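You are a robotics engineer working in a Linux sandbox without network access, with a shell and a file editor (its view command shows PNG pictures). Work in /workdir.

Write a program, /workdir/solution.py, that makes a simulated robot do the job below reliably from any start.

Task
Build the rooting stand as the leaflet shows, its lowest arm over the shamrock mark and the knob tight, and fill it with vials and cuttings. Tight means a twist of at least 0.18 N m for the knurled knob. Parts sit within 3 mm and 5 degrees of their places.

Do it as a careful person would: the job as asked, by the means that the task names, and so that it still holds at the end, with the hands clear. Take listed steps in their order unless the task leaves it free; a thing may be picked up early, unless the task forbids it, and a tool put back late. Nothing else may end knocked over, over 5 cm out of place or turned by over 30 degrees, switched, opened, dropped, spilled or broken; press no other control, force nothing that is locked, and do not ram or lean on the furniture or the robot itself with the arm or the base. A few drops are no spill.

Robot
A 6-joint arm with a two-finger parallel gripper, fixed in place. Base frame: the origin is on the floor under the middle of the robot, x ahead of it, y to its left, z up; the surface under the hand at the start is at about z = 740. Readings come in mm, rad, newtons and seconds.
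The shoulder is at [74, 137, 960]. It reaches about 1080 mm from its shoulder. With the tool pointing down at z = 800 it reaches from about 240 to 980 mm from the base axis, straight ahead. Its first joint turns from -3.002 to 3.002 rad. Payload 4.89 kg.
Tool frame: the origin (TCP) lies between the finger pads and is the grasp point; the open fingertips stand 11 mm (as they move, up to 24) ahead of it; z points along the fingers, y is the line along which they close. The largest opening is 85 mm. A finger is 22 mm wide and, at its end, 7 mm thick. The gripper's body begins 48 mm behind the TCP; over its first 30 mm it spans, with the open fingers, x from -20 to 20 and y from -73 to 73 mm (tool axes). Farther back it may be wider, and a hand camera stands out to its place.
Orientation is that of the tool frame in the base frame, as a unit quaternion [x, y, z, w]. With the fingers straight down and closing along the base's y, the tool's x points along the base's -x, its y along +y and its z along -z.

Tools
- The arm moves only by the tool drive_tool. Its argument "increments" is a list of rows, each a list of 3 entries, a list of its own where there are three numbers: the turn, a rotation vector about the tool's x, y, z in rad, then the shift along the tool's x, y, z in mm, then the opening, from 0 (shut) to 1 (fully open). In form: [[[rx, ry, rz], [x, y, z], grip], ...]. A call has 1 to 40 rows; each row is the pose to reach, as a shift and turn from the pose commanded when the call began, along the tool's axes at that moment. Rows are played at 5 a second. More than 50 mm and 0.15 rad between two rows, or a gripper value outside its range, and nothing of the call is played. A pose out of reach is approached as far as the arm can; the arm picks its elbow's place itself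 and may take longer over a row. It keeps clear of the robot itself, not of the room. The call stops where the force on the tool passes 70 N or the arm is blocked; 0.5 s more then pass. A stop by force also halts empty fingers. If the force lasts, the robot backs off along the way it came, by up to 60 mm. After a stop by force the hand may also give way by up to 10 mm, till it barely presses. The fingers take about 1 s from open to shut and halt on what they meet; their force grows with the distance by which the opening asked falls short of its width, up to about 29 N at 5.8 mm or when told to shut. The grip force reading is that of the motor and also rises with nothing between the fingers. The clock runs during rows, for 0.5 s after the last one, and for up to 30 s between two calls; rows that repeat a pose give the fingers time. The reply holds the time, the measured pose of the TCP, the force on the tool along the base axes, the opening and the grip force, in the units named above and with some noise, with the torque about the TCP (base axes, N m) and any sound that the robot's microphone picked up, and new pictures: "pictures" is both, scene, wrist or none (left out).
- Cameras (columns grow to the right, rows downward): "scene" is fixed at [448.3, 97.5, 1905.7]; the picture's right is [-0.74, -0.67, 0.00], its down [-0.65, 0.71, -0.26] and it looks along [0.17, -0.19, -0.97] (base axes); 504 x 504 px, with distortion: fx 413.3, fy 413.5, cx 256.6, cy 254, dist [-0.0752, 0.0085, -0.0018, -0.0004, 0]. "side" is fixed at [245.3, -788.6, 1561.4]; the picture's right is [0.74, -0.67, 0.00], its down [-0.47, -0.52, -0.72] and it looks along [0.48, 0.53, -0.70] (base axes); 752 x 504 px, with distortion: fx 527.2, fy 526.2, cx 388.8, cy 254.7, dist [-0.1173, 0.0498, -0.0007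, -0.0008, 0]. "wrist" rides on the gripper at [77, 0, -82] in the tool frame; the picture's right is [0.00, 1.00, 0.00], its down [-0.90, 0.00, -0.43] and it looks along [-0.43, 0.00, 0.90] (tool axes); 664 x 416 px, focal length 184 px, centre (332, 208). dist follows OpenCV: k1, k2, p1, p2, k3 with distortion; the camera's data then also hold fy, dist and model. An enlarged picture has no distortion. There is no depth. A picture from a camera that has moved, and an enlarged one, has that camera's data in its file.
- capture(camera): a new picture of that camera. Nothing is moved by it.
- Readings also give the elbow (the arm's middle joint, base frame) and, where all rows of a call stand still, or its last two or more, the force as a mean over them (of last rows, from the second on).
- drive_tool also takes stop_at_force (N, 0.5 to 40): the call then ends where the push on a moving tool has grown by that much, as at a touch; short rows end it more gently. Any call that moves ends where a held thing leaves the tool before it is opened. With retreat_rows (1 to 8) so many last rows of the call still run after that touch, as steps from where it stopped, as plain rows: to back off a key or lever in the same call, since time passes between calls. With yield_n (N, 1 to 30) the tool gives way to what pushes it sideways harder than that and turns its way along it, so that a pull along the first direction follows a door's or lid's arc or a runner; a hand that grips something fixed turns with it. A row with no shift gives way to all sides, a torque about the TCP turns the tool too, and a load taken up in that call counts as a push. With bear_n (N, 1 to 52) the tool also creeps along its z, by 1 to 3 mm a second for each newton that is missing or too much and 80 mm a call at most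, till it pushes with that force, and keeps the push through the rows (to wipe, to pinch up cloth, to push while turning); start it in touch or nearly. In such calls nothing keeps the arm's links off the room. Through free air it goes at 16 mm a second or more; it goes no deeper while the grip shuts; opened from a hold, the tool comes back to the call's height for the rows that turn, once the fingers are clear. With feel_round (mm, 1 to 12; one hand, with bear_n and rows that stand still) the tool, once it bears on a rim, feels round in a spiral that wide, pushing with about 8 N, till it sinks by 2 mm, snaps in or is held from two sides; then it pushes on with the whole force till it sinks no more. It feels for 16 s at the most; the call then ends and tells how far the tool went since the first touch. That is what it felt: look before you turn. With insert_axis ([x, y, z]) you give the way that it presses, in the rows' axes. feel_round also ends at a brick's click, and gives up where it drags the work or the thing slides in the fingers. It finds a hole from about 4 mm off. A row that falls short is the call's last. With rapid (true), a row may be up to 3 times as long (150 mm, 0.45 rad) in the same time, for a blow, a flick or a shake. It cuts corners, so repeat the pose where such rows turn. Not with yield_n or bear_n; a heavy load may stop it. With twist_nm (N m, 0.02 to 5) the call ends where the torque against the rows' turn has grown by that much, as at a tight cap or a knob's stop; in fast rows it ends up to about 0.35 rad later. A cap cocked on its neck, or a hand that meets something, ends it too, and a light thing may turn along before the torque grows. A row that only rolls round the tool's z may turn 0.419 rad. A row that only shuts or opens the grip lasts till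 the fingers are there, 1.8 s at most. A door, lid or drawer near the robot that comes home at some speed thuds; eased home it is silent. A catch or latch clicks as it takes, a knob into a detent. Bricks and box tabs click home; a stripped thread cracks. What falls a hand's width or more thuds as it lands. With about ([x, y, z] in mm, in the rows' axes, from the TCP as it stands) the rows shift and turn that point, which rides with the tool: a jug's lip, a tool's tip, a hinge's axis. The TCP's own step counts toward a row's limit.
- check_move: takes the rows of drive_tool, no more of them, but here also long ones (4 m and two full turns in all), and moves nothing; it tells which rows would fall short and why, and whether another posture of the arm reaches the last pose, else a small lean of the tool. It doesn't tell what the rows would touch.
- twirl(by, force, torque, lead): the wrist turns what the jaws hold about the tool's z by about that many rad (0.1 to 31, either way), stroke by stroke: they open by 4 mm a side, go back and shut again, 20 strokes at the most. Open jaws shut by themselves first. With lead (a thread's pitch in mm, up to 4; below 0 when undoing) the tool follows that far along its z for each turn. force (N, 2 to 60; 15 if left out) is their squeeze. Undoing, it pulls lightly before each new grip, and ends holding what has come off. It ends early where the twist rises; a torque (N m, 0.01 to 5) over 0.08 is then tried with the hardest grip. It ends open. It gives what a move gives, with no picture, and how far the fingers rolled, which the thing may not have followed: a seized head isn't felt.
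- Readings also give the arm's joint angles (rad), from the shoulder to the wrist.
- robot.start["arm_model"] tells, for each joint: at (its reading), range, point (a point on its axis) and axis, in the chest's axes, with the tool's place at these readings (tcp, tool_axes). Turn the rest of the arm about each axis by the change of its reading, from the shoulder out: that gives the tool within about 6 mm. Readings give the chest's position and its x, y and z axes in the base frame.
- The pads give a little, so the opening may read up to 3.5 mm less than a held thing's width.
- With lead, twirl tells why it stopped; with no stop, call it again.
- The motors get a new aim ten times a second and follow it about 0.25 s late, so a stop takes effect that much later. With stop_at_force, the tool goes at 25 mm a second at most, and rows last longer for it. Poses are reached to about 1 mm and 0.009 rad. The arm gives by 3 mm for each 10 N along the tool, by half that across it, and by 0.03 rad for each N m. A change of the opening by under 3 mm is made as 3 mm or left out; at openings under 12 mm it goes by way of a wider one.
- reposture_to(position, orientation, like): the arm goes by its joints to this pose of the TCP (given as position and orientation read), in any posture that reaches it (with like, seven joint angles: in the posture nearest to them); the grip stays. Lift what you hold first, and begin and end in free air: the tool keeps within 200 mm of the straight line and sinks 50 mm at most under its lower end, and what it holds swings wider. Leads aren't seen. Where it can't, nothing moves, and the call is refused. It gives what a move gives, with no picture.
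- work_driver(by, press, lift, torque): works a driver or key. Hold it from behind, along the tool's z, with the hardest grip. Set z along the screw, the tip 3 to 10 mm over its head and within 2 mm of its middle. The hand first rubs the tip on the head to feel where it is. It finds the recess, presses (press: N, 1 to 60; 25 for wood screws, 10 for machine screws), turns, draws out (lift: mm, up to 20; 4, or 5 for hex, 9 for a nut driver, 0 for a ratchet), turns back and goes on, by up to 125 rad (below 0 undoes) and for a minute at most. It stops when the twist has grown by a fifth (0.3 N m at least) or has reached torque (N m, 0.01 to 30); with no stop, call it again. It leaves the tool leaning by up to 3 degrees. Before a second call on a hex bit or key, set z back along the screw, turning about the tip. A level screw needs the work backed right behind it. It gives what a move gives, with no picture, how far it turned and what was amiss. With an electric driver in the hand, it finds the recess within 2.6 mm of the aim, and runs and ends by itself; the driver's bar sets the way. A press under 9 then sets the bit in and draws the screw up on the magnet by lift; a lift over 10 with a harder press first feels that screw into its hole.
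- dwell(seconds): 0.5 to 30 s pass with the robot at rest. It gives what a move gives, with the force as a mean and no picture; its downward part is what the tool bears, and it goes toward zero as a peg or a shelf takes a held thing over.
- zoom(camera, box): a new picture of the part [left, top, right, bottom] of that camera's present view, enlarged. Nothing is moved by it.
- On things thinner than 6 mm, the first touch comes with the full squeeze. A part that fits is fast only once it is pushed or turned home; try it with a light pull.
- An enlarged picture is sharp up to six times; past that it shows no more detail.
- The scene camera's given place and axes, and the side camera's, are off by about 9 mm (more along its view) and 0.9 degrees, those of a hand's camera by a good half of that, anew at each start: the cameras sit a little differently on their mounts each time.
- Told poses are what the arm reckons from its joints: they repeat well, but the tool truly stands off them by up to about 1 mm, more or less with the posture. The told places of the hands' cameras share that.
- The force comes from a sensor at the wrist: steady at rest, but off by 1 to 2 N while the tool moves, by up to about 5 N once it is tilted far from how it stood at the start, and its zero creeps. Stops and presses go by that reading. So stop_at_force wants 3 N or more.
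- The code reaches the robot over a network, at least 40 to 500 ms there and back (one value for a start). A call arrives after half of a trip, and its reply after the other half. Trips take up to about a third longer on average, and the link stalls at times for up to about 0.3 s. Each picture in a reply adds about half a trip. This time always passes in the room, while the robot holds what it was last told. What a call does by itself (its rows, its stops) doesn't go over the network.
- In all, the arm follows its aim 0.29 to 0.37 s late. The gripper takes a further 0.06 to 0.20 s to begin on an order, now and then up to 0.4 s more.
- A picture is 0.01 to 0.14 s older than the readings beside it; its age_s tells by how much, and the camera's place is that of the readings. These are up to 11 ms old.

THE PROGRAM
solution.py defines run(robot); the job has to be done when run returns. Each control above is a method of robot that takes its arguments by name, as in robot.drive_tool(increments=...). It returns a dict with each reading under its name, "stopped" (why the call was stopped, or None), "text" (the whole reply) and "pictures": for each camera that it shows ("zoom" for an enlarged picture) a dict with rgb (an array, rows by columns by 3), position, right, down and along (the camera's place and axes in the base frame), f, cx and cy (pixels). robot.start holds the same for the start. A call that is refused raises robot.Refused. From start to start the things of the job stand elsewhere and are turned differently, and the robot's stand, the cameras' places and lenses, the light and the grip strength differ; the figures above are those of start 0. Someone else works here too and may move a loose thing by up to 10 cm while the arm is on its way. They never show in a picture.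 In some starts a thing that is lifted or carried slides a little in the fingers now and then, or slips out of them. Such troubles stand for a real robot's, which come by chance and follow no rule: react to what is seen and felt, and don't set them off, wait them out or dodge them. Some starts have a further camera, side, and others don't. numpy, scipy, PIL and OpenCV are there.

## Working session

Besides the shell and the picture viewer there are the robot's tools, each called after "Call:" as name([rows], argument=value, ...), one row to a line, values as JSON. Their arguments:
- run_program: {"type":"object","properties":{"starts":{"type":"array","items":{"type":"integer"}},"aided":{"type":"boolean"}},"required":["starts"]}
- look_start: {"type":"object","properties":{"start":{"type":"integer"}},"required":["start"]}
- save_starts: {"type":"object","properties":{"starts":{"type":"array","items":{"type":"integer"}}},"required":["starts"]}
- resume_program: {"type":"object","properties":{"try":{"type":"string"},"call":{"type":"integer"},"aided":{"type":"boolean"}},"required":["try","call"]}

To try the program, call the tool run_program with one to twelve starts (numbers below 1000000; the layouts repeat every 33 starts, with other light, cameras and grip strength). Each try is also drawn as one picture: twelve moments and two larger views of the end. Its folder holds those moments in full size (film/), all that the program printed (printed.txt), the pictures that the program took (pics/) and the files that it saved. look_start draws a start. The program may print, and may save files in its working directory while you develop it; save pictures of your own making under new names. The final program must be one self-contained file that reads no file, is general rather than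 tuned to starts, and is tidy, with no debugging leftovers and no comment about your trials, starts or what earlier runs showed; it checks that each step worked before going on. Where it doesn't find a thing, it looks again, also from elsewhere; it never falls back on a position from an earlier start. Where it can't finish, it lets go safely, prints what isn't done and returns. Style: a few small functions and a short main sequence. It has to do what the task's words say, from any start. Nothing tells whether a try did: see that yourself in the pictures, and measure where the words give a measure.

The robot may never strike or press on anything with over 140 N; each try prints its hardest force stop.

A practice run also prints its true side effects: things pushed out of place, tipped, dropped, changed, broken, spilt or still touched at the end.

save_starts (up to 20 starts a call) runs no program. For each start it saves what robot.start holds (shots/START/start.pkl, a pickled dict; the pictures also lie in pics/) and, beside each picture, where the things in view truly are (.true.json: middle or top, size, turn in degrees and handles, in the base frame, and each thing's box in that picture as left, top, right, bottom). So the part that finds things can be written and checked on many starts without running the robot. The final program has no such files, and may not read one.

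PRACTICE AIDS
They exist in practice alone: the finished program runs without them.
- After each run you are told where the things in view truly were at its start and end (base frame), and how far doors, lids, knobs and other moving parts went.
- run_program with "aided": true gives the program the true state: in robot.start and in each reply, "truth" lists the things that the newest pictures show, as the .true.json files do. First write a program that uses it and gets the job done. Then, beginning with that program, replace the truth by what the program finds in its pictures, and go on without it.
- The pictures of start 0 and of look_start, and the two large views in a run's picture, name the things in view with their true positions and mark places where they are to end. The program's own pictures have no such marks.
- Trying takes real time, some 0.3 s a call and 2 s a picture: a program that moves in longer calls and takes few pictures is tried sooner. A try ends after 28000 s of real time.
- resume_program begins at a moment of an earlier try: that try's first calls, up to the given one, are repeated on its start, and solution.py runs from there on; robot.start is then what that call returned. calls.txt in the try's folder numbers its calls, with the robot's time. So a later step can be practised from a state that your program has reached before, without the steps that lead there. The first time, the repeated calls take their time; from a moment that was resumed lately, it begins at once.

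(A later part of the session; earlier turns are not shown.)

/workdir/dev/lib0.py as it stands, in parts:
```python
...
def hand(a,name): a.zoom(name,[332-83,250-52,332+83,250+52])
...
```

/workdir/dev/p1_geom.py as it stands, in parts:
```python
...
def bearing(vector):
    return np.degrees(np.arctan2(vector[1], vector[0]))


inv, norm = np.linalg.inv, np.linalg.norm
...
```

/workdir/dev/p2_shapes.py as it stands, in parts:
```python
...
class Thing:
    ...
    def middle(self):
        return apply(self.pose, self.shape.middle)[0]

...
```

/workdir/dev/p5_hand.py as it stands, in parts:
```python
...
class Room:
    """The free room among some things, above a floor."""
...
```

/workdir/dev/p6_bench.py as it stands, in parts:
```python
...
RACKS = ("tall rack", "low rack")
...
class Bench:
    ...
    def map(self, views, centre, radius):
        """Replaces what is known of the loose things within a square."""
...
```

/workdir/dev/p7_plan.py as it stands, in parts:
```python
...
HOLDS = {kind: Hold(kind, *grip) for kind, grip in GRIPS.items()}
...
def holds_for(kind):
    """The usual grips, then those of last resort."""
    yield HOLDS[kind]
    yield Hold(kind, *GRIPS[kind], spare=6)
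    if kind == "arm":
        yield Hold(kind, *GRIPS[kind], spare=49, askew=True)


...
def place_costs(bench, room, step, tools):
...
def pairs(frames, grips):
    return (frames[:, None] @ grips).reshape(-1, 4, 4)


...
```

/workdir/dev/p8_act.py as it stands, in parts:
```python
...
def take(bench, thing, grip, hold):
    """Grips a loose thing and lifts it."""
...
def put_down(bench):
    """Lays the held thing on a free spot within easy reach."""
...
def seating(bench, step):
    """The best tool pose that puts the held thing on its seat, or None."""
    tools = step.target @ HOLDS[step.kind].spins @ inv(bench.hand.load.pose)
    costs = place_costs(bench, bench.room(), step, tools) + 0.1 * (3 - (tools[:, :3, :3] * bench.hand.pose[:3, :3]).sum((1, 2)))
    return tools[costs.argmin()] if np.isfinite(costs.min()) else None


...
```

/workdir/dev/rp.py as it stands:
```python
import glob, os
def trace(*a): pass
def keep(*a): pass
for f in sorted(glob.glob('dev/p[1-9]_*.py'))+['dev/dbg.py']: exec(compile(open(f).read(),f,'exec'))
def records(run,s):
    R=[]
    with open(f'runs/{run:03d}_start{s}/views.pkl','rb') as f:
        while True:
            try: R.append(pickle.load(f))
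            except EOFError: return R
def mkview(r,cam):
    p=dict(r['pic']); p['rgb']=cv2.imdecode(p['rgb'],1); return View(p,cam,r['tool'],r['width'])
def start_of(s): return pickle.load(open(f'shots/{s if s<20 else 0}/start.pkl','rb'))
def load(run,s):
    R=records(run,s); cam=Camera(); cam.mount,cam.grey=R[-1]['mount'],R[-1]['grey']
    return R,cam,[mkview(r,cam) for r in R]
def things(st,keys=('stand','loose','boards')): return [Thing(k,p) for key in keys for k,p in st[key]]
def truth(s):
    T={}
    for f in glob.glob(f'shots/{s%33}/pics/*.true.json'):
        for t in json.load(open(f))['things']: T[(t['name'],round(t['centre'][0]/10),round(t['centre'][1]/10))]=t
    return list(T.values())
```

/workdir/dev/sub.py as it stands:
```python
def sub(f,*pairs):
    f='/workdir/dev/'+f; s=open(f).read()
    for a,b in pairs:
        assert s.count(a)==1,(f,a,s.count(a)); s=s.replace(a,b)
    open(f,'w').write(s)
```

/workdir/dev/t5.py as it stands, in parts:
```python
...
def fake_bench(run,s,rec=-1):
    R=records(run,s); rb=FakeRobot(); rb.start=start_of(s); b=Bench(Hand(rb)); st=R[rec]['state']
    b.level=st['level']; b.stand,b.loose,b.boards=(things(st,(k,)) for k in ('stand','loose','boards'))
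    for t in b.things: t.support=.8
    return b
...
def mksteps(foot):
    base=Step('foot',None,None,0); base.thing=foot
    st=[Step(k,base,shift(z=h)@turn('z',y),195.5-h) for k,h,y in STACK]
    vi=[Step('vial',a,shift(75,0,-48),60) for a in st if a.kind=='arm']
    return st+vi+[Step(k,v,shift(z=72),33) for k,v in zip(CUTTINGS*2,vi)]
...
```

```bash
cd /workdir && cat dev/p5_hand.py dev/p6_bench.py
```

```text
# ---------------------------------------------------------------- moving

OPEN = 85.0
SPARE = 14.0    # how much wider than a thing the fingers open


class Setback(Exception):
    """A step went wrong in a way that a fresh look and another try may mend."""


class Blocked(Setback):
    """The hand did not get where it was sent."""


class Unfinished(Exception):
    """The job cannot be finished."""


def line(start, end, step):
    """Poses on the straight way to end, no more than step mm apart."""
    move = unscrew(inv(start) @ end)
    count = int(max(norm(move[:3]) / step, norm(move[3:]) * 330 / step)) + 1
    return [start @ screw(move * k / count) for k in range(1, count + 1)]


def hand_spheres(opening):
    """The hand as spheres (x, y, z, radius) in the tool frame, with a little to spare except at the pads."""
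    tip, half = fingertip(opening), opening / 2
    finger = [(x, half + 3.5, tip - back, 3.5) for x in (-8, 0, 8) for back in (3, 9, 16, 23, 30)]
    finger += [(x, half + out, tip - back, 8) for x in (-7, 7) for out, back in ((8, 30), (9, 40), (17, 44), (24, 52))]
    finger += [(x, half * share + 12, tip * share - 77 + 32 * share, 9) for x in (-12, 12) for share in (0.3, 0.6, 0.85)]
    finger += [(0, 0.6 * half + 38, 0.5 * tip - 58, 16), (0, 58, -70 - half / 3, 16), (0, 36, -82, 22)]
    body = [(0, 0, z, 42) for z in (-105, -130, -155)] + [(0, 0, z, 54) for z in (-190, -228, -262)]
    body += [(80, 0, -90, 25), (52, 0, -106, 22)] + [(-47, y, z, 20) for y in (-8, 8) for z in (-77, -103)]
    return np.array(finger + [(x, -y, z, r) for x, y, z, r in finger] + body)


FOREARM = np.array([(0, 7, z, 58) for z in range(-360, 1, 40)] + [(0, 55, 0, 56), (0, -15, 0, 56)]
                   + [(0, y, -392, 75) for y in (0, 70, 140)])
WRIST = np.array([(-15, 0, 0, 55), (25, 0, 0, 55), (60, 0, 0, 50), (0, -40, 0, 54)])


class Hand:
    """The robot's controls in terms of tool poses.

    The load is the held thing, posed in the tool frame; lost is a thing that has left the fingers, where it did so.
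    """

    def __init__(self, robot):
        self.robot, self.arm, self.camera = robot, Kinematics(robot.start), Camera()
        self.opening, self.load, self.lost = OPEN, None, None
        self.note(robot.start)

    def note(self, reply):
        self.pose = screw(np.r_[reply["position"], Rotation.from_quat(reply["orientation"]).as_rotvec()])
        self.width, self.squeeze, self.force = reply["width"], reply["finger_force"], np.array(reply["force"])
        return reply

    @property
    def held(self):
        """The load in the base frame, as a list of one thing or none."""
        return [Thing(self.load.kind, self.pose @ self.load.pose)] if self.load else []

    @property
    def span(self):
        return self.width if self.load else self.opening

    def drive(self, moves, **options):
        rows = [[move[3:].tolist(), move[:3].tolist(), self.opening / OPEN] for move in moves]
        return self.note(self.robot.drive_tool(increments=rows, **options))

    def play(self, poses, **options):
        """Drives through poses; returns why it was stopped, or None."""
        while len(poses):
            moves = [unscrew(inv(self.pose) @ pose) for pose in poses[:40]]
            moves = moves[:1] + list(itertools.takewhile(lambda move: norm(move[3:]) < 2.5, moves[1:]))
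            idle, reply = self.force, self.drive(moves, **options)
            miss, poses = unscrew(inv(poses[len(moves) - 1]) @ self.pose), poses[len(moves):]
            trace("  play", len(moves), *options.values(), reply["position"], "miss", miss[:3], np.degrees(miss[3:]), "F", self.force, "T", reply["wrist_torque"], "w", self.width, self.squeeze, "t", reply["clock"], reply["stopped"] or "", reply.get("sound") or "")  # dev
            if self.load and ("left the tool" in str(reply["stopped"])
                              or self.load.kind not in CUTTINGS and self.width < self.opening + 2):
                self.unload()
                raise Setback("it slipped out")
            if reply["stopped"]:
                return reply["stopped"]
            if norm(miss[:3]) > 4 or norm(miss[3:]) > 0.03:
                trace("SHORT", reply["text"].split("chest axes")[-1][50:].replace("\n", " | "))  # dev
                if norm(self.force - idle) > 8:
                    self.drive([miss * min(1, 0.3 * norm(self.force - idle) / norm(miss[:3]), 0.1 / norm(miss[3:]))] * 2)
                return "fell short"
        return None

    def glide(self, path):
        if self.play([*path, path[-1], path[-1]]):
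            raise Blocked("the way was blocked")

    def move(self, *poses, step=30):
        """Straight moves through free air."""
        self.glide([pose for start, end in zip((self.pose, *poses), poses) for pose in line(start, end, step)])

    def feel(self, pose, step, force):
        """A straight move that ends at a touch; returns whether it did."""
        return bool(self.play(line(self.pose, pose, step), stop_at_force=force))

    def unload(self):
        """Gives up the load; the fingers open with the next move."""
        self.lost, self.load, self.opening = self.held[0], None, min(self.opening + 9 + SPARE, OPEN)

    def set_fingers(self, opening):
        self.opening = opening
        for _ in range(3):
            before = self.width
            self.play([self.pose] * 3)
            if abs(self.width - before) < 1:
                break

    def sees(self, tool, points):
        """The share of some points that the camera would see from a tool pose, past the gripper and its load."""
        view = View(self.robot.start["pictures"]["wrist"], self.camera, tool, self.width)
        return unhidden(view, points, [Thing(thing.kind, tool @ self.load.pose) for thing in self.held]).mean()

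    def shoot(self, centre=None, radius=None, fingers=False):
        """A view of a ball of some radius and perhaps of what the fingers hold, or else of all that lies ahead."""
        box, size = np.array([132.0, 0, 532, 250]), np.array([664, 416])
        if centre is not None:
            corners, focal = [], self.robot.start["pictures"]["wrist"]["f"]
            for middle, reach in [(centre, radius)] + [(apply(self.pose, 14 * UP)[0], 38)] * fingers:
                local = apply(inv(self.pose @ self.camera.mount), middle)[0]
                depth = max(local[2], 1)
                corners += [focal * (local[:2] + side * reach * norm(local) / depth) / depth for side in (-1, 1)]
            half = size / 2 * np.clip((np.ptp(corners, axis=0) / size).max(), 1 / 6, 1)
            middle = np.clip((np.min(corners, 0) + np.max(corners, 0) + size) / 2, half, size - half)
            box = np.r_[middle - half, middle + half]
        picture = self.robot.zoom(camera="wrist", box=box.tolist())["pictures"]["zoom"]
        keep(picture, self)  # dev
        return View(picture, self.camera, self.pose, self.width)


class Room:
    """The free room among some things, above a floor."""

    def __init__(self, arm, things, floor):
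        self.arm, self.floor = arm, floor
        self.tree = cKDTree(np.vstack([np.zeros((1, 3))] + [thing.cloud for thing in things]), 32, balanced_tree=False)

    def gaps(self, tools, opening, load=None):
        """For tool poses: the least gap (negative where blocked or out of reach), and how awkward each is."""
        angles, hand = self.arm.joints(tools), hand_spheres(opening)
        if load is not None:
            points = np.unique((load.cloud / 8).round(), axis=0) * 8
            hand = np.vstack([hand, np.insert(points, 3, 5, axis=1)])
        heights = tools[:, 2, :3] @ hand[:, :3].T + tools[:, 2, 3:] - hand[:, 3] - self.floor
        least, cost = np.where(np.isnan(angles[:, 0]), -99, heights.min(1)), np.zeros(len(tools))
        free = least > -2
        if free.any():
            parts = (FOREARM, WRIST, hand)
            centres = np.hstack([apply(frame, part[:, :3]) for frame, part in zip(self.arm.frames(angles[free]), parts)])
            radii, gaps = np.vstack(parts)[:, 3], centres[..., 2] - self.floor
            for group, reach in ((radii < 10, 32), (radii >= 10, 95)):
                gaps[:, group] = np.minimum(gaps[:, group], self.tree.query(centres[:, group], distance_upper_bound=reach)[0])
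            least[free] = (gaps - radii).min(1)
            crowding = np.clip(1 - (gaps - radii) / np.clip(2 * radii, 5, 30), 0, 2) ** 3
            cost[free] = crowding.sum(1) + 2 * self.arm.strain(angles[free])
        return least, cost

    def cost(self, stages, gap):
        """How awkward tool poses are, summed over stages of (poses, opening); infinite where the gap is too small."""
        total = np.zeros(len(stages[0][0]))
        for tools, opening in stages:
            alive = np.isfinite(total)
            least, cost = self.gaps(tools[alive], opening)
            total[alive] += np.where(least > gap, cost / len(stages), np.inf)
        return total

    def swing(self, start, end, step):
        """Poses on the way that the joints take, no more than step mm apart."""
        ends = self.arm.joints(np.array([start, end]))
        if np.isnan(ends).any():
            return np.array(line(start, end, step))
        poses = self.arm.frames(np.linspace(*ends, 200))[2]
        moves = inv(poses[:-1]) @ poses[1:]
        way = np.maximum(norm(moves[:, :3, 3], axis=1), 330 * Rotation.from_matrix(moves[:, :3, :3]).magnitude())
        way = np.r_[0, np.cumsum(way + 1e-9)]
        shares = np.interp(np.linspace(0, way[-1], int(way[-1] / step) + 2), way, np.linspace(0, 1, 200))[1:]
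        return self.arm.frames(ends[0] + np.outer(shares, ends[1] - ends[0]))[2]

    def route(self, start, end, opening, load, headroom):
        """Way points from start to end that keep well clear, crossing no lower than headroom."""
        def lifted(pose, height):
            rise = max(height - pose[2, 3], 0)
            inward = (self.arm.shoulder - pose[:3, 3]) * (1, 1, 0)
            options = [shift(*rise * UP + share * inward) @ pose for share in (0, 0.05, -0.1, 0.1, -0.2, 0.2, 0.3)]
            return next((option for option in options if not np.isnan(self.arm.joints(option)).any()), pose)

        best, best_gap = None, 0
        wanted = min(25, 0.9 * self.gaps(np.array([start, end]), opening, load)[0].min())
        for height in range(int(headroom), int(headroom) + 400, 50):
            stops = [start, lifted(start, height), lifted(end, height), end]
            path = np.vstack([self.swing(a, b, 10) for a, b in zip(stops, stops[1:])])
            gaps = self.gaps(path, opening, load)[0]
            away = np.minimum(*(norm(path[:, :3, 3] - pose[:3, 3], axis=1) for pose in (start, end)))
            gap = (gaps - np.minimum(25, wanted + 0.1 * away)).min()
            if gap >= 0:
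                return stops
            if gaps[away > 15].min(initial=99) > best_gap:
                best, best_gap = stops, gaps[away > 15].min(initial=99)
        if best is None:
            raise Blocked("there is no free way")
        return best


# ---------------------------------------------------------------- keeping track of the table

RACKS = ("tall rack", "low rack")
PARTS = ("arm", "collar", "washer", "sleeve", "spacer", "knob", "vial")
LEAFLET_TOP = 260


class Bench:
    """What is known of the table: the stand (foot first), the loose things and the leaflet."""

    def __init__(self, hand):
        self.hand, self.level, self.stand, self.loose, self.boards, self.failed = hand, 740.0, [], [], None, []
        scene = hand.robot.start["pictures"]["scene"]
        aim = scene["position"] + np.multiply(scene["along"], (self.level - scene["position"][2]) / scene["along"][2])
        self.facing = np.clip(bearing(aim - hand.arm.shoulder), -62, 62)
        self.centre = self.polar(self.facing, 600, 0)[:3, 3]

    @property
    def things(self):
        return [*self.stand, *self.loose, *(self.boards or ())]

    @property
    def screens(self):
        return self.things + self.hand.held

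    def room(self, without=None):
        floor = self.level + (LEAFLET_TOP if self.boards is None else 0)
        return Room(self.hand.arm, [thing for thing in self.things if thing is not without], floor)

    def distrust(self, tools):
        """A cost for tool poses near those that have failed."""
        total = np.zeros(len(tools))
        for pose in self.failed:
            near = norm(tools[:, :3, 3] - pose[:3, 3], axis=1) < 25
            total += 2.0 * near * ramp((tools[:, :3, :3] * pose[:3, :3]).sum((1, 2)), 2.8, 0.3)
        return total

    def polar(self, azimuth, radius, height):
        return shift(*self.hand.arm.shoulder[:2], self.level + height) @ turn("z", azimuth) @ shift(radius)

    def first_free(self, poses, gap=5):
        """The first of some poses at which the hand stands free, or None."""
        gaps = self.room().gaps(np.array(poses), self.hand.span, self.hand.load)[0]
        return poses[np.argmax(gaps > gap)] if gaps.max() > gap else None

    def travel(self, pose):
        """Goes to a pose; a long way leads over whatever may have been put on the table meanwhile."""
        hand, room = self.hand, self.room()
        hang = max([55] + [hand.pose[2, 3] - thing.cloud[:, 2].min() for thing in hand.held])
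        tallest = SHAPES["foot" if len(self.stand) == 1 else "vial"].high[2]
        far = norm(pose[:2, 3] - hand.pose[:2, 3]) > 110
        stops = room.route(hand.pose, pose, hand.span, hand.load, self.level + (tallest + hang + 20) * far)
        hand.glide([pose for start, end in zip(stops, stops[1:]) for pose in room.swing(start, end, 45)])

    def visit(self, poses, *aim):
        """Views from those of the poses that can be reached."""
        views = []
        for pose in poses:
            if self.first_free([pose]) is not None:
                with contextlib.suppress(Blocked):
                    self.travel(pose)
                    views.append(self.hand.shoot(*aim))
        if not views:
            raise Setback("there is no place to look from")
        return views

    def survey_views(self):
        rings = ((480, 180, 0, (-51, -17, 17, 51)), (720, 180, -5, (46, 23, 0, -23, -46)),
                 (800, 20, 10, (-40, -20, 0, 20, 40)))
        return self.visit([self.polar(self.facing + azimuth, radius, 370) @ pointing(heading, tilt)
                           for radius, heading, tilt, azimuths in rings for azimuth in azimuths])

    def round_views(self, centre, distance, radius, count=6):
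        """Views of a centre, with the camera aimed at it from several sides."""
        azimuth, poses = bearing(centre - self.hand.arm.shoulder), []
        for heading, tilts in ((60, (45, 60)), (90, (0, 25)), (135, (-5, -20)), (180, (0, -20)), (270, (0, 25)), (300, (45, 60))):
            lenses = pointing(azimuth + heading, np.array(tilts)) @ self.hand.camera.mount
            lenses[:, :3, 3] = centre - distance * lenses[:, :3, 2]
            poses.append(self.first_free(lenses @ inv(self.hand.camera.mount)))
        poses = [pose for pose in poses if pose is not None]
        return self.visit([poses[k] for k in np.unique(np.arange(count) * len(poses) // count) if poses], centre, radius)

    def learn_grey(self, views, centre):
        points = centre + np.insert(np.stack(grid(*[np.arange(-250, 250, 8.0)] * 2), -1), 2, 0, axis=1)[None]
        self.hand.camera.grey = np.median(np.vstack([tint(view.sample(points))[view.shows(points)] for view in views]), 0)

    def get_bearings(self):
        """Finds the foot and the camera's true place, then maps everything."""
        hand = self.hand
        hand.set_fingers(OPEN)
        views = self.survey_views()
        self.learn_grey(views, self.centre)
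        foot = find_foot(Patch(views, self.centre, 600, self.level))
        if foot is None:
            raise Setback("the foot is not to be seen")
        close = self.round_views(foot.middle, 335, 125)
        self.learn_grey(close, foot.pose[:3, 3])
        foot = find_foot(Patch(close, foot.middle, 220, self.level)) or foot
        for some in (close, close + views):
            calibrate(hand.camera, foot, some)
        fit(foot, close, (3, 3, 1, 0.01, 0.01, 3), reaches=(2, 1))
        trace("calibrated", foot.support, foot.pose[:3, 3], unscrew(inv(Camera().mount) @ hand.camera.mount), "facing", self.facing)  # dev
        if foot.support < 0.65:
            raise Setback("the foot's pictures do not agree")
        self.level, self.stand = foot.pose[2, 3], [foot]
        self.boards = [board for board in [find_leaflet(views + close, self.level)] if board]
        self.map(views + close, self.centre, 720)

    def map(self, views, centre, radius):
        """Replaces what is known of the loose things within a square."""
        whole = radius > 500
        self.loose = [thing for thing in self.loose if abs(thing.middle - centre)[:2].max() > radius - 50
                      or thing.kind in RACKS and not whole and self.is_there(thing, views)]
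        patch = Patch(views, centre, radius, self.level, self.boards)
        for kinds in (RACKS, PARTS, CUTTINGS):
            self.loose += detect(kinds, patch, self.things)
        if whole:
            self.spots = patch.points[::10, ::10][ndimage.minimum_filter(patch.grey, 45)[::10, ::10] > 0.5]
        trace("map", [(thing.kind, thing.middle.round(), round(thing.support, 2)) for thing in self.things if abs(thing.middle - centre)[:2].max() < radius])  # dev

    def is_there(self, thing, views):
        """False if the views show that a thing has gone from its place."""
        sure = np.hstack([measure(thing, view, set(self.screens) - {thing}, 2.5)[3] for view in views])
        return len(sure) < 30 or sure.mean() > 0.35

    def rescan(self, centre):
        """Looks anew at what lies around a place."""
        centre = np.r_[centre[:2], self.level]
        views = self.round_views(centre, 380, 230, 4)
        if not self.is_there(self.stand[0], views):
            self.find_stand()
        self.map(views, centre, 210)

    def survey(self):
        """Looks anew at the whole table."""
        views = self.survey_views()
        if not self.is_there(self.stand[0], views):
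            self.find_stand()
        self.map(views, self.centre, 720)

    def find_stand(self):
        """Finds the stand after it has been moved."""
        views = self.round_views(self.stand[0].middle, 400, 210)
        foot = find_foot(Patch(views, self.stand[0].middle, 260, self.level, self.hand.held), self.stand)
        if foot is None or foot.support < 0.5:
            raise Setback("the stand is not to be seen")
        move = foot.pose @ inv(self.stand[0].pose)
        trace("stand moved", foot.support, foot.pose[:3, 3], unscrew(inv(self.stand[0].pose) @ foot.pose))  # dev
        for part in self.stand:
            part.pose = move @ part.pose

    def check_stand(self, views):
        """If the views show that the stand has been moved, finds it and calls for a new plan."""
        if not self.is_there(self.stand[0], views):
            self.find_stand()
            raise Setback("the stand has been moved")

    def refit_stand(self, views):
        """Corrects the stand's pose; arms droop until the knob clamps them, so they tell nothing before."""
        foot, before = self.stand[0], self.stand[0].pose
        clamped = any(part.kind == "knob" for part in self.stand)
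        firm = [part for part in self.stand[1:] if part.kind not in CUTTINGS and (clamped or part.kind != "arm")]
        fit(foot, views, (3, 3, 0.3, 0.01, 0.01, 0.7), self.screens, (6, 3, 2, 1), firm)
        for part in set(self.stand[1:]) - set(firm):
            part.pose = foot.pose @ inv(before) @ part.pose
        trace("stand", foot.support, unscrew(inv(before) @ foot.pose)[:3], np.degrees(unscrew(inv(before) @ foot.pose)[5]))  # dev
```

```bash
cd /workdir && cat dev/p7_plan.py dev/p9_job.py dev/main.py dev/main_resume.py dev/resume_head.py
```

```text
# ---------------------------------------------------------------- choosing grips

BACK = 45.0     # how far from a thing the hand stands before and after gripping it
DETOUR = 12.0   # the cost of putting a thing down for another grip


def pad_chord(grip, width, wall):
    """How much of the wall's line of contact is sure to lie on the pads."""
    heights = np.arange(wall[0], wall[1], 0.25)
    lines = np.stack(np.broadcast_arrays(np.array([[-1.0], [1.0]]), 0, heights), -1)
    x, _, z = np.moveaxis(apply(inv(grip), lines), -1, 0)
    return 0.25 * ((abs(x) < 11) & (z < fingertip(width)) & (z > fingertip(width) - 36)).all(0).sum()


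class Hold:
    """The grips for a kind of thing as tool poses in its frame, the best first.

    The pads close across width on the wall between two heights, their lowest corner at one of the given heights.
    A cutting's soft plug is only just squeezed. Grips that are askew only serve to fetch an arm closer.
    """

    def __init__(self, kind, width, wall, heights, best_tilts, spare=SPARE, askew=False):
        self.width, self.opening, self.askew, options = width, width + spare, askew, []
        self.shut = width - (4.5 if kind in CUTTINGS else 9)
        self.spins = turn("z", np.arange(0, 360, 360 if kind == "arm" else 12))
        for tilt, height, depth in itertools.product(range(-126, 127, 9), heights, (0, -3, -6, 4)):
            side = 1 if tilt >= 0 else -1
            corner = shift(side * (min(0.23 * (abs(tilt) - 48), 9) + depth), 0, height)
            grip = corner @ pointing(0, tilt) @ shift(11 * side, 0, -fingertip(width))
            chord, cost = pad_chord(grip, width, wall), abs(np.subtract(best_tilts, tilt)).min() / 50
            if kind == "arm" and depth == 0:
                places, skews = ((15, 37, 60), (-45, -30, -15, 15, 30, 45)) if askew else ((0, 15, 30, 45, 60), (0,))
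                options += [(shift(place) @ turn("z", way + skew) @ grip, cost + (abs(skew) / 5 or place / 40))
                            for place, skew, way in itertools.product(places, skews, (0, 180))]
            elif kind != "arm" and chord >= 3:
                options.append((grip, cost + 8 / min(chord, 12) + abs(depth) / 8))
        grips, costs = map(np.array, zip(*options))
        spheres = hand_spheres(self.opening if askew else width)
        squeeze = spheres[:, 3] - cKDTree(SHAPES[kind].cloud).query(apply(grips, spheres[:, :3]))[0]
        costs += np.clip(squeeze - 0.7, 0, None).sum(1) / 3
        self.grips, self.costs = grips[np.argsort(costs)], np.sort(costs)


GRIPS = {"collar": (44, (0, 6.5), [1.5], [54]), "washer": (31.6, (1, 8), [1.5], [45]),
         "spacer": (28, (1, 15), [3], [50]), "sleeve": (28, (1, 39), [14, 24], [54]),
         "knob": (31.6, (0, 17), [6], [0]), "arm": (35.6, (0, 12), [1.5], [45]), "vial": (30, (60, 72), [62], [0]),
         "spider": (26, (0, 13.5), [2], [-72, 85]), "purple": (26, (0, 13.5), [2], [-72, 85])}
HOLDS = {kind: Hold(kind, *grip) for kind, grip in GRIPS.items()}
REVERSIBLE = ("sleeve", "spacer", "washer", "arm")


class Step:
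    """A thing to put on the stand: its seat on an earlier step's thing, and how far above the seat it comes free."""

    def __init__(self, kind, host, seat, way):
        self.kind, self.host, self.seat, self.way = kind, host, seat, way
        self.thing, self.misses = None, 0

    @property
    def target(self):
        return self.host.thing.pose @ self.seat


def raised(poses, height):
    return shift(z=height) @ poses


def backed(poses, way=BACK):
    return poses @ shift(z=-way)


def frames_of(thing):
    """The poses that describe a thing equally well; the first spin has the y axis level."""
    poses = [thing.pose]
    if thing.kind in REVERSIBLE and thing.pose[2, 2] < 0.7:
        poses.append(thing.pose @ shift(z=thing.shape.high[2]) @ turn("x", 180))
    if thing.kind != "arm":
        poses = [pose @ turn("z", bearing(pose[2, :2])) for pose in poses]
    return np.vstack([pose @ HOLDS[thing.kind].spins for pose in poses])


def holds_for(kind):
    """The usual grips, then those of last resort."""
    yield HOLDS[kind]
    yield Hold(kind, *GRIPS[kind], spare=6)
    if kind == "arm":
        yield Hold(kind, *GRIPS[kind], spare=49, askew=True)


def pick_costs(bench, room, hold, tools, gap=0.3):
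    stages = [(tools, hold.width)] + [(backed(tools, way), hold.opening) for way in (0, 20, BACK)]
    return room.cost(stages + [(raised(tools, height), hold.width) for height in (20, BACK)], gap) + bench.distrust(tools)


def place_costs(bench, room, step, tools):
    width = HOLDS[step.kind].width
    stages = [(raised(tools, height), width) for height in np.linspace(0, step.way + 15, 3 + int(step.way / 40))]
    costs = room.cost(stages + [(backed(tools, way), width + SPARE) for way in (0, 20, BACK)], 0.3)
    if step.kind == "knob":
        costs[(norm(tools[:, :2, 3] - step.target[:2, 3], axis=1) > 2.5) | (tools[:, 2, 2] > -0.997)] = np.inf
    return costs + bench.distrust(tools)


def pairs(frames, grips):
    return (frames[:, None] @ grips).reshape(-1, 4, 4)


def choose_pick(bench, step, hold):
    """The cost, thing, frame and grip of the best way to take something for a step."""
    room, best = bench.room(), (np.inf, None, None, None)
    things = {thing: bench.room(without=thing) for thing in bench.loose if thing.kind == step.kind}
    for first in range(0, len(hold.grips), 10):
        grips, costs = hold.grips[first:first + 10], hold.costs[first:first + 10]
        if costs[0] + 1 > best[0]:
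            break
        placing = place_costs(bench, room, step, pairs(step.target @ hold.spins, grips)).reshape(-1, len(grips)).min(0)
        for thing, around in things.items():
            frames = frames_of(thing)
            totals = pick_costs(bench, around, hold, pairs(frames, grips)).reshape(-1, len(grips))
            totals += costs + np.minimum(placing, DETOUR) + 20 * max(0.7 - thing.support, 0)
            i, j = np.unravel_index(totals.argmin(), totals.shape)
            if totals[i, j] < best[0]:
                best = (totals[i, j], thing, frames[i], grips[j])
                note = (thing.kind, thing.middle.round(), "cost", best[0], "grip", costs[j], "place", placing[j], "tilt", round(bearing([-grips[j, 2, 2], grips[j, 2, 0]])), "at", grips[j, :3, 3].round())  # dev
    if best[1]: trace("choice", *note)  # dev
    return best


# ---------------------------------------------------------------- the job

# From the foot up: each part, the height of its seat over the table, and its turn from the shamrock.
STACK = (("collar", 26, 0), ("sleeve", 38, 0), ("arm", 78, 0), ("spacer", 90, 0), ("arm", 106, 90),
         ("spacer", 118, 0), ("arm", 134, 180), ("spacer", 146, 0), ("arm", 162, 270), ("washer", 174, 0),
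         ("knob", 183, 0))


def leaflet_steps(foot):
    base = Step("foot", None, None, 0)
    base.thing = foot
    stack = [Step(kind, base, shift(z=height) @ turn("z", yaw), foot.shape.high[2] - height) for kind, height, yaw in STACK]
    vials = [Step("vial", arm, shift(75, 0, -48), 60) for arm in stack if arm.kind == "arm"]
    return stack + vials + [Step(kind, vial, shift(z=72), 33) for kind, vial in zip(CUTTINGS * 2, vials)]


def run(robot):
    global _BENCH  # dev
    bench = Bench(Hand(robot))
    _BENCH = bench  # dev
    bench.get_bearings()
    try:
        for step in leaflet_steps(bench.stand[0]):
            do_step(bench, step)
        print("done")
    except Unfinished as reason:
        print("Not finished:", reason)
    bench.survey_views()


def run(robot):
    global _BENCH
    import glob, json, os
    run_, s, done = json.load(open('/workdir/dev/resume.json'))
    R = []
    with open(f'/workdir/runs/{run_:03d}_start{s}/views.pkl', 'rb') as f:
        while True:
            try: R.append(pickle.load(f))
            except EOFError: break
    first = pickle.load(open(f'/workdir/shots/{s}/start.pkl', 'rb'))
    class Proxy:
        start = {**first, **{k: v for k, v in robot.start.items() if k in ('position', 'orientation', 'width', 'force', 'finger_force')}}
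        def __getattr__(self, k): return getattr(robot, k)
    bench = _BENCH = Bench(Hand(Proxy())); hand = bench.hand; st = R[-1]['state']
    hand.camera.mount, hand.camera.grey = R[-1]['mount'], R[-1]['grey']; bench.level = st['level']
    bench.stand, bench.loose, bench.boards = ([Thing(k, p) for k, p in st[key]] for key in ('stand', 'loose', 'boards'))
    for t in bench.things: t.support = .8
    g = np.stack(grid(np.arange(-250, 251, 30), np.arange(-250, 251, 30), [0]), -1); bench.spots = g + bench.centre
    bench.stand = bench.stand[:1]; steps = leaflet_steps(bench.stand[0])
    for step in steps[:done]:
        step.thing = Thing(step.kind, step.target); bench.stand.append(step.thing)
    hand.opening = hand.width; hand.move(backed(hand.pose), step=10)
    try:
        for step in steps[done:]:
            do_step(bench, step)
        print("done")
    except Unfinished as reason:
        print("Not finished:", reason)
    bench.round_views(bench.stand[0].middle + 40 * UP, 330, 160)


def run(robot):
    global _BENCH
    import glob, json, os
    run_, s, done = json.load(open('/workdir/dev/resume.json'))
    R = []
    with open(f'/workdir/runs/{run_:03d}_start{s}/views.pkl', 'rb') as f:
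        while True:
            try: R.append(pickle.load(f))
            except EOFError: break
    first = pickle.load(open(f'/workdir/shots/{s}/start.pkl', 'rb'))
    class Proxy:
        start = {**first, **{k: v for k, v in robot.start.items() if k in ('position', 'orientation', 'width', 'force', 'finger_force')}}
        def __getattr__(self, k): return getattr(robot, k)
    bench = _BENCH = Bench(Hand(Proxy())); hand = bench.hand; st = R[-1]['state']
    hand.camera.mount, hand.camera.grey = R[-1]['mount'], R[-1]['grey']; bench.level = st['level']
    bench.stand, bench.loose, bench.boards = ([Thing(k, p) for k, p in st[key]] for key in ('stand', 'loose', 'boards'))
    for t in bench.things: t.support = .8
    g = np.stack(grid(np.arange(-250, 251, 30), np.arange(-250, 251, 30), [0]), -1); bench.spots = g + bench.centre
    bench.stand = bench.stand[:1]; steps = leaflet_steps(bench.stand[0])
    for step in steps[:done]:
        step.thing = Thing(step.kind, step.target); bench.stand.append(step.thing)
    hand.opening = hand.width; hand.move(backed(hand.pose), step=10)
```

```bash
cd /workdir && cat dev/p8_act.py
```

```text
# ---------------------------------------------------------------- handling things

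TWIST = 0.24    # N m, for the knob
PITCH = 2.0


def home_in(bench, thing, grip, hold):
    """Brings the open hand in front of a loose thing, measuring its pose on the way."""
    hand, before, views = bench.hand, thing.middle, []
    front = backed(thing.pose @ grip)
    hover = bench.first_free([raised(front @ shift(0, side, -back), rise)
                              for rise, back in ((80, 0), (50, 40), (0, 80), (0, 40)) for side in (50, -50, 0)], 20)
    near = [other for other in bench.loose if other.kind not in CUTTINGS and norm(other.middle - before) < 120]
    for stop, radius, reaches in ((hover, 120, (6, 3, 1)), (None, thing.shape.radius + 10, (4, 2, 1))):
        bench.travel(backed(thing.pose @ grip) if stop is None else stop)
        views.append(hand.shoot(thing.middle, radius))
        fit(thing, views, slack_of(thing.kind), bench.things, reaches)
        trace("homing", thing.support, support(thing, views[-1], bench.things), thing.middle - before, [other.kind for other in near if not bench.is_there(other, views[-1:])])  # dev
        if (support(thing, views[-1], bench.things) < 0.3 or norm(thing.middle - before) > 8
                or not all(bench.is_there(other, views[-1:]) for other in near)):
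            bench.rescan(before)
            raise Setback("things are not where they were")
        if np.isinf(pick_costs(bench, bench.room(without=thing), hold, thing.pose @ grip[None], -0.7)):
            raise Setback("the grip is not free after all")


def take(bench, thing, grip, hold):
    """Grips a loose thing and lifts it."""
    hand = bench.hand
    bench.failed.append(thing.pose @ grip)
    hand.opening = hold.opening
    home_in(bench, thing, grip, hold)
    tool = thing.pose @ grip
    hand.move(backed(tool, 30))
    hand.feel(tool, 4, 5)
    if norm(hand.pose[:3, 3] - tool[:3, 3]) < 3:
        if thing.kind in CUTTINGS:
            hand.set_fingers(hold.width + 3)
        hand.set_fingers(hold.shut)
    if not -5.5 < hand.width - hold.width < (30 if hold.askew else 3):
        hand.set_fingers(hold.opening)
        hand.move(backed(hand.pose), step=10)
        bench.rescan(thing.middle)
        raise Setback("the grip missed")
    bench.loose.remove(thing)
    hand.load = Thing(thing.kind, inv(hand.pose) @ thing.pose)
    if hold.askew:
        middle = shift(grip[0, 3])
        hand.load.pose = hand.load.pose @ middle @ turn("z", (bearing(grip[:2, 1]) % 180) - 90) @ inv(middle)
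    hand.feel(raised(hand.pose, BACK), 5, 12)
    measure_load(bench, [hand.shoot(hand.pose[:3, 3], 30, True)])
    bench.failed.pop()


def fetch(bench, step):
    """Takes up a thing for a step."""
    for hold in holds_for(step.kind):
        _, thing, frame, grip = choose_pick(bench, step, hold)
        if thing is not None:
            thing.pose = frame
            take(bench, thing, grip, hold)
            return put_down(bench) if hold.askew else None
    bench.survey()
    raise Setback("none is to be seen or reached")


def let_go(hand):
    if hand.load:
        hand.unload()
    hand.set_fingers(hand.opening)
    hand.move(backed(hand.pose), step=10)


def put_down(bench):
    """Lays the held thing on a free spot within easy reach."""
    hand, room, kind = bench.hand, bench.room(), bench.hand.load.kind
    clear = room.tree.query(bench.spots)[0]
    spots = bench.spots[np.argsort(abs(norm(bench.spots - hand.arm.shoulder, axis=1) - 600) - 2 * np.minimum(clear, 130))]
    frames, costs = [], []
    for (k, tilt), drop in itertools.product(enumerate(RESTS.get(kind, (83,))), (0, 4, 8)):
        spins = HOLDS[kind].spins if tilt % 180 else np.eye(4)[None]
        frames.append(pairs(pairs(shift(*spots[:40:8].T), turn("z", np.arange(0, 360, 30))),
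                            raised(resting(kind, tilt), drop) @ spins))
        costs += [3 * k + drop] * len(frames[-1])
    frames = np.vstack(frames)
    costs = costs + pick_costs(bench, room, HOLDS[kind], frames @ inv(hand.load.pose))
    trace("put down", kind, frames[costs.argmin()][:3, 3], costs.min())  # dev
    if np.isinf(costs.min()):
        raise Setback("there is no way to put it down")
    tool = frames[costs.argmin()] @ inv(hand.load.pose)
    bench.travel(raised(tool, BACK))
    hand.feel(raised(tool, -12), 3, 4)
    let_go(hand)


def measure_load(bench, views):
    """Corrects the held thing's pose in the fingers, where it may have slid or swung."""
    hand = bench.hand
    start, = hand.held

    def refit(pose, slack, reaches):
        return fit(Thing(start.kind, pose), views, slack, reaches=reaches, held=True)

    best = refit(start.pose, (2, 0.3, 2, 0.5, 2, 0.5), (3, 2, 1))
    narrow = best.support  # dev
    if best.support < 0.6:
        guesses = [refit(shift(z=-drop) @ hand.pose @ turn("y", swing) @ hand.load.pose, (5, 0.5, 5, 2, 12, 2), (8, 4, 2, 1))
                   for drop, swing in ((0, 0), (7, 0), (0, -15), (0, 15))]
        best = max([best, *guesses], key=lambda guess: guess.support + 0.12 * (guess is best))
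    change = unscrew(inv(hand.pose) @ best.pose @ inv(hand.load.pose))  # dev
    trace("load", narrow, best.support, (inv(hand.pose) @ best.pose - hand.load.pose)[:3, 3], np.degrees(change[3:]))  # dev
    if best.support > 0.3:
        hand.load.pose = inv(hand.pose) @ best.pose
    elif hand.squeeze < 1:
        hand.unload()
        raise Setback("the fingers are empty")


def seating(bench, step):
    """The best tool pose that puts the held thing on its seat, or None."""
    tools = step.target @ HOLDS[step.kind].spins @ inv(bench.hand.load.pose)
    costs = place_costs(bench, bench.room(), step, tools) + 0.1 * (3 - (tools[:, :3, :3] * bench.hand.pose[:3, :3]).sum((1, 2)))
    return tools[costs.argmin()] if np.isfinite(costs.min()) else None


def line_up(bench, step, tool):
    """Carries the held thing over its seat and measures both."""
    hand, foot, host = bench.hand, bench.stand[0], step.host.thing
    rise = max(part.cloud[:, 2].max() for part in bench.stand) + 20 - Thing(step.kind, step.target).cloud[:, 2].min()
    if rise > step.way + 35 and bench.first_free([raised(tool, rise)]) is not None:
        bench.travel(raised(tool, rise))
        bench.check_stand([hand.shoot(foot.middle, 130)])
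    entry, sides = apply(step.target, circle(12, step.way + SHAPES[step.kind].low[2])), []
    for side in (-45, 45):
        options = [(raised(tool, step.way + up) @ shift(0, side, -back), abs(up - 20) + back)
                   for up in (-10, 20, 45, 70, 110) for back in (20, 60, 100)]
        options.sort(key=lambda option: option[1] - 200 * hand.sees(option[0], entry))
        sides.append(bench.first_free([pose for pose, _ in options], 15))
    sides = [pose for pose in sides if pose is not None] or [raised(tool, step.way + 30)]
    views = bench.visit(sides, entry.mean(0) - 30 * UP, 75, True)
    bench.check_stand(views)
    bench.refit_stand(views)
    if host is not foot:
        before = host.pose  # dev
        fit(host, views, (1.5, 1.5, 0.5, 0.5, 0.5, 1.5), bench.screens, (3, 2, 1))
        trace("host", host.support, unscrew(inv(before) @ host.pose)[:3], np.degrees(unscrew(inv(before) @ host.pose)[3:]))  # dev
    measure_load(bench, views)


def slide_home(hand, tool, way):
    """Lowers the held thing to the pose that seats it, giving way to what it rubs on; tells whether it got there."""
    idle, aside, delicate = hand.force, np.zeros(3), hand.load.kind in CUTTINGS
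    for force in (3.5, 3.5) if delicate else (5, 5, 7, 9, 11):
        height = hand.pose[2, 3] - tool[2, 3]
        stops = [(way + 4, 5), (max(min(height, way - 26), 6), 2), (6, 5), (1.7 if delicate else -2.5, 1.2)]
        path = [hand.pose]
        for end, pace in stops:
            if end < height:
                path += line(path[-1], shift(*aside) @ raised(tool, end), pace)
        hand.play(path[1:], stop_at_force=force)
        trace("slid", hand.pose[:3, 3] - tool[:3, 3], hand.force - idle)  # dev
        if hand.pose[2, 3] - tool[2, 3] < (4 if delicate else 2):
            return True
        aside = (hand.pose[:3, 3] - tool[:3, 3] + 0.15 * (hand.force - idle)) * (1, 1, 0)
        hand.play([shift(*aside) @ raised(tool, hand.pose[2, 3] - tool[2, 3] + 1)] * 2)
    return hand.pose[2, 3] - tool[2, 3] < 4


def screw_home(hand, tool, way):
    """Sets the knob on the stud and turns it until it is tight; tells whether it got on."""
    hand.feel(raised(tool, way + 4), 4, 4)
    hand.feel(raised(tool, way - 8), 1, 4)
    if hand.pose[2, 3] - tool[2, 3] > way + 4:
        return False
    hand.unload()
    for _ in range(8):
        reply = hand.note(hand.robot.twirl(by=31, force=20, torque=TWIST, lead=PITCH))
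        trace("twirl", reply["text"].split("chest axes")[-1][50:].replace("\n", " | "), hand.pose[:3, 3] - tool[:3, 3])  # dev
        if "torque" in str(reply["stopped"]):
            return True
        if hand.pose[2, 3] < tool[2, 3] - 1:
            hand.move(raised(hand.pose, tool[2, 3] + 3 - hand.pose[2, 3]))
    let_go(hand)
    raise Unfinished("the knob does not get tight")


def deliver(bench, step):
    """Puts the held thing on its seat, or else down on the table for another grip."""
    hand, tool = bench.hand, seating(bench, step)
    if tool is not None:
        line_up(bench, step, tool)
        tool = seating(bench, step)
    if tool is None or step.misses == 2:
        step.misses = 0
        return put_down(bench)
    step.misses += 1
    bench.travel(raised(tool, step.way + 22))
    if not (screw_home if step.kind == "knob" else slide_home)(hand, tool, step.way):
        bench.failed.append(tool)
        hand.feel(raised(hand.pose, step.way + 25 - (hand.pose[2, 3] - tool[2, 3])), 5, 15)
        raise Setback("it did not go home")
    let_go(hand)


def is_seated(bench, step, views):
    """Whether the views show the step's thing at its seat."""
    thing = fit(Thing(step.kind, step.target), views, (1.5, 1.5, 2, 3, 3, 3), bench.things, (4, 2, 1))
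    off = unscrew(inv(step.target) @ thing.pose)
    trace("seated", step.kind, len(views), thing.support, off[:3], np.degrees(off[3:]))  # dev
    return thing.support > 0.35 and norm(off[:3]) < 4


def account_for(bench, step):
    """Finds the thing that has left the fingers: on its seat, or else on the table."""
    hand, seated = bench.hand, Thing(step.kind, step.target)
    aim = seated.middle, seated.shape.radius + 20
    if norm((hand.lost.middle - seated.middle)[:2]) < 25:
        if is_seated(bench, step, [hand.shoot(*aim)]):
            step.thing = seated
        else:
            bench.stand.append(seated)
            try:
                views = bench.round_views(seated.middle, 240, 70, 4)
            finally:
                bench.stand.remove(seated)
            step.thing = seated if is_seated(bench, step, views) else None
    if step.thing:
        bench.stand.append(seated)
    else:
        bench.rescan(hand.lost.middle)
    hand.lost = None


def do_step(bench, step):
    hand, trouble = bench.hand, None
    for _ in range(10):
        trace("STEP", len(bench.stand) - 1, step.kind, _)  # dev
        try:
            if not hand.load and not hand.lost:
                fetch(bench, step)
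            if hand.load:
                deliver(bench, step)
            account_for(bench, step)
        except Setback as setback:
            trouble = setback
            trace("SETBACK", trouble)  # dev
            print(len(bench.stand) - 1, step.kind, trouble)  # dev
        if step.thing:
            return
    raise Unfinished(f"{step.kind}: {trouble}")
```

```bash
cd /workdir && cat > /tmp/e1.py <<'EOF'
exec(open('dev/sub.py').read())
sub('p5_hand.py', ("[(0, 7, z, 58) for z in range(-360, 1, 40)]", "[(0, 7, z, 52) for z in range(-360, 1, 30)]"))
sub('p7_plan.py',
("self.thing, self.misses = None, 0", "self.thing, self.tries = None, 0"),
('''def choose_pick(bench, step, hold):
    """The cost, thing, frame and grip of the best way to take something for a step."""
    room, best = bench.room(), (np.inf, None, None, None)
    things = {thing: bench.room(without=thing) for thing in bench.loose if thing.kind == step.kind}
''', '''def choose_pick(bench, things, hold, step):
    """The cost, thing, frame and grip of the best way to take one of some things, for a step or for none."""
    room, best, placing = bench.room(), (np.inf, None, None, None), np.zeros(1)
    rooms = [bench.room(without=thing) for thing in things]
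'''),
('''        placing = place_costs(bench, room, step, pairs(step.target @ hold.spins, grips)).reshape(-1, len(grips)).min(0)
        for thing, around in things.items():
''', '''        if step:
            placing = place_costs(bench, room, step, pairs(step.target @ hold.spins, grips)).reshape(-1, len(grips)).min(0)
        for thing, around in zip(things, rooms):
'''),
('"place", placing[j],', '"place", placing[j % len(placing)],'))
sub('p8_act.py',
('''    """Takes up a thing for a step."""
    for hold in holds_for(step.kind):
        _, thing, frame, grip = choose_pick(bench, step, hold)
        if thing is not None:
            thing.pose = frame
            take(bench, thing, grip, hold)
            return put_down(bench) if hold.askew else None
''', '''    """Takes up a thing for a step, or else one that lies in its way."""
    wanted = [thing for thing in bench.loose if thing.kind == step.kind]
    direct = ((wanted, hold, None if hold.askew else step) for hold in holds_for(step.kind))
    aside = (([other], HOLDS[other.kind], None) for other in bench.neighbours(wanted))
    for things, hold, purpose in itertools.chain(direct, aside):
        _, thing, frame, grip = choose_pick(bench, things, hold, purpose)
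        if thing is not None:
            thing.pose, step.tries = frame, 2 if purpose else 0
            return take(bench, thing, grip, hold)
'''),
('''    hand, tool = bench.hand, seating(bench, step)
''', '''    hand, tool = bench.hand, seating(bench, step) if step.tries else None
'''),
('''    if tool is None or step.misses == 2:
        step.misses = 0
        return put_down(bench)
    step.misses += 1
''', '''    if tool is None:
        return put_down(bench)
    step.tries -= 1
'''))
sub('p6_bench.py',
('''    def distrust(self, tools):''', '''    def neighbours(self, things):
        """The other parts and cuttings that lie close to some things, the nearest first."""
        around = Room(self.hand.arm, things, self.level).tree
        gaps = {other: around.query(other.cloud)[0].min() for other in self.loose if other.kind not in RACKS}
        return [other for other in sorted(gaps, key=gaps.get) if gaps[other] < 50 and other not in things]

    def distrust(self, tools):'''))
EOF
python3 /tmp/e1.py && cat dev/t11.py && ./mk.sh main_resume.py
```

```text
exec(open('dev/t5.py').read())
for a in sys.argv[1:]:
    run,s=map(int,a.split(':')); b=fake_bench(run,s); out=[]; t0=time.time()
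    for step in mksteps(b.stand[0]):
        log=[]; trace=lambda *a: log.append(a)
        for n,hold in enumerate(holds_for(step.kind)):
            c,t,fr,gr=choose_pick(b,step,hold)
            if t is not None: break
        if t is None: out.append(step.kind+':none'); step.thing=Thing(step.kind,step.target); continue
        l=log[-1]
        (c>5 or n) and out.append('%s%d hold%d %.1f/%.1f t%d skew%d r%d'%(step.kind,len(b.stand),n,c,l[8],l[10],bearing(gr[:2,1])%180-90,norm(t.middle[:2]-(60,0))))
        b.loose.remove(t); step.thing=Thing(step.kind,step.target); b.stand.append(step.thing)
    print(s,'%ds'%(time.time()-t0),' | '.join(out),flush=True)
1474 solution.py
```

```bash
cd /workdir && nproc && cat > dev/t11.py <<'EOF'
exec(open('dev/t5.py').read())
for a in sys.argv[1:]:
    run,s=map(int,a.split(':')); b=fake_bench(run,s); out=[]; t0=time.time()
    for step in mksteps(b.stand[0]):
        log=[]; trace=lambda *a: log.append(a)
        wanted=[t for t in b.loose if t.kind==step.kind]
        for n,hold in enumerate(holds_for(step.kind)):
            c,t,fr,gr=choose_pick(b,wanted,hold,None if hold.askew else step)
            if t is not None: break
        if t is None:
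            out.append(step.kind+':none '+str([(o.kind,round(choose_pick(b,[o],HOLDS[o.kind],None)[0],1)) for o in b.neighbours(wanted)])); step.thing=Thing(step.kind,step.target); continue
        l=log[-1]
        (c>5 or n) and out.append('%s%d hold%d %.1f/%.1f t%d skew%d r%d'%(step.kind,len(b.stand),n,c,l[8],l[10],bearing(gr[:2,1])%180-90,norm(t.middle[:2]-(60,0))))
        b.loose.remove(t); step.thing=Thing(step.kind,step.target); b.stand.append(step.thing)
    print(s,'%ds'%(time.time()-t0),' | '.join(out),flush=True)
EOF
(python3 dev/t11.py 11:4 & python3 dev/t11.py 9:12 & wait) 2>&1 | tail
```

```text
2
4 8s arm9 hold2 10.9/0.0 t27 skew-45 r1006
12 12s spider16 hold0 13.4/inf t117 skew0 r846 | spider:none [('purple', np.float64(1.6))]
```

Call:
resume_program(try="013_start7", call=285)

```text
start 7: the program ran to its end; ended at 1274 s after 203 calls; force stops 0; side effects: rs cutting2 broken; picture: runs/019_start7/film.png
truly, at the start (base frame, mm): marble foot middle [310.0, 432.0, 838.0], turned -74.0 degrees; foot collar middle [473.0, 651.0, 746.0], turned 151.0 degrees; long sleeve middle [73.0, 591.0, 760.0], turned 179.0 degrees; oak arm middle [40.0, 729.0, 746.0], turned 137.0 degrees; spacer ring middle [528.0, 612.0, 748.0], turned -177.0 degrees; oak arm middle [213.0, 684.0, 746.0], turned -8.0 degrees; spacer ring middle [333.0, 882.0, 748.0], turned 75.0 degrees; oak arm middle [371.0, 786.0, 746.0], turned -61.0 degrees; spacer ring middle [327.0, 650.0, 748.0], turned -101.0 degrees; oak arm middle [189.0, 926.0, 746.0], turned -92.0 degrees; top washer middle [385.0, 570.0, 744.0], turned -106.0 degrees; blue vial middle [481.0, 487.0, 776.0], turned -49.0 degrees; spider plantlet middle [890.0, 257.0, 753.0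], turned -126.0 degrees; blue vial middle [473.0, 210.0, 776.0], turned -106.0 degrees; purple cutting middle [484.0, 408.0, 757.0], turned 160.0 degrees; blue vial middle [548.0, 501.0, 776.0], turned 149.0 degrees
truly, at the end (base frame, mm): marble foot middle [310.0, 432.0, 838.0], turned -74.0 degrees; foot collar middle [310.0, 433.0, 772.0], turned -88.0 degrees; long sleeve middle [311.0, 433.0, 798.0], turned 154.0 degrees; oak arm middle [321.0, 397.0, 852.0], turned -74.0 degrees; spacer ring middle [310.0, 432.0, 894.0], turned -166.0 degrees; oak arm middle [274.0, 422.0, 824.0], turned -164.0 degrees; oak arm middle [346.0, 443.0, 880.0], turned 16.0 degrees; spacer ring middle [311.0, 433.0, 866.0], turned 10.0 degrees; oak arm middle [300.0, 468.0, 908.0], turned 106.0 degrees; top washer middle [311.0, 433.0, 918.0], turned 163.0 degrees; blue vial middle [239.0, 411.0, 806.0], turned -105.0 degrees; spider plantlet middle [384.0, 450.0, 914.0], turned 151.0 degrees; blue vial middle [382.0, 453.0, 862.0], turned -108.0 degrees; purple cutting middle [289.0, 507.0, 942.0], turned 89.0 degrees; blue vial middle [289.0, 504.0, 890.0], turned 140.0 degrees; spider plantlet middle [239.0, 413.0, 858.0], turned -35.0 degrees
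done
```

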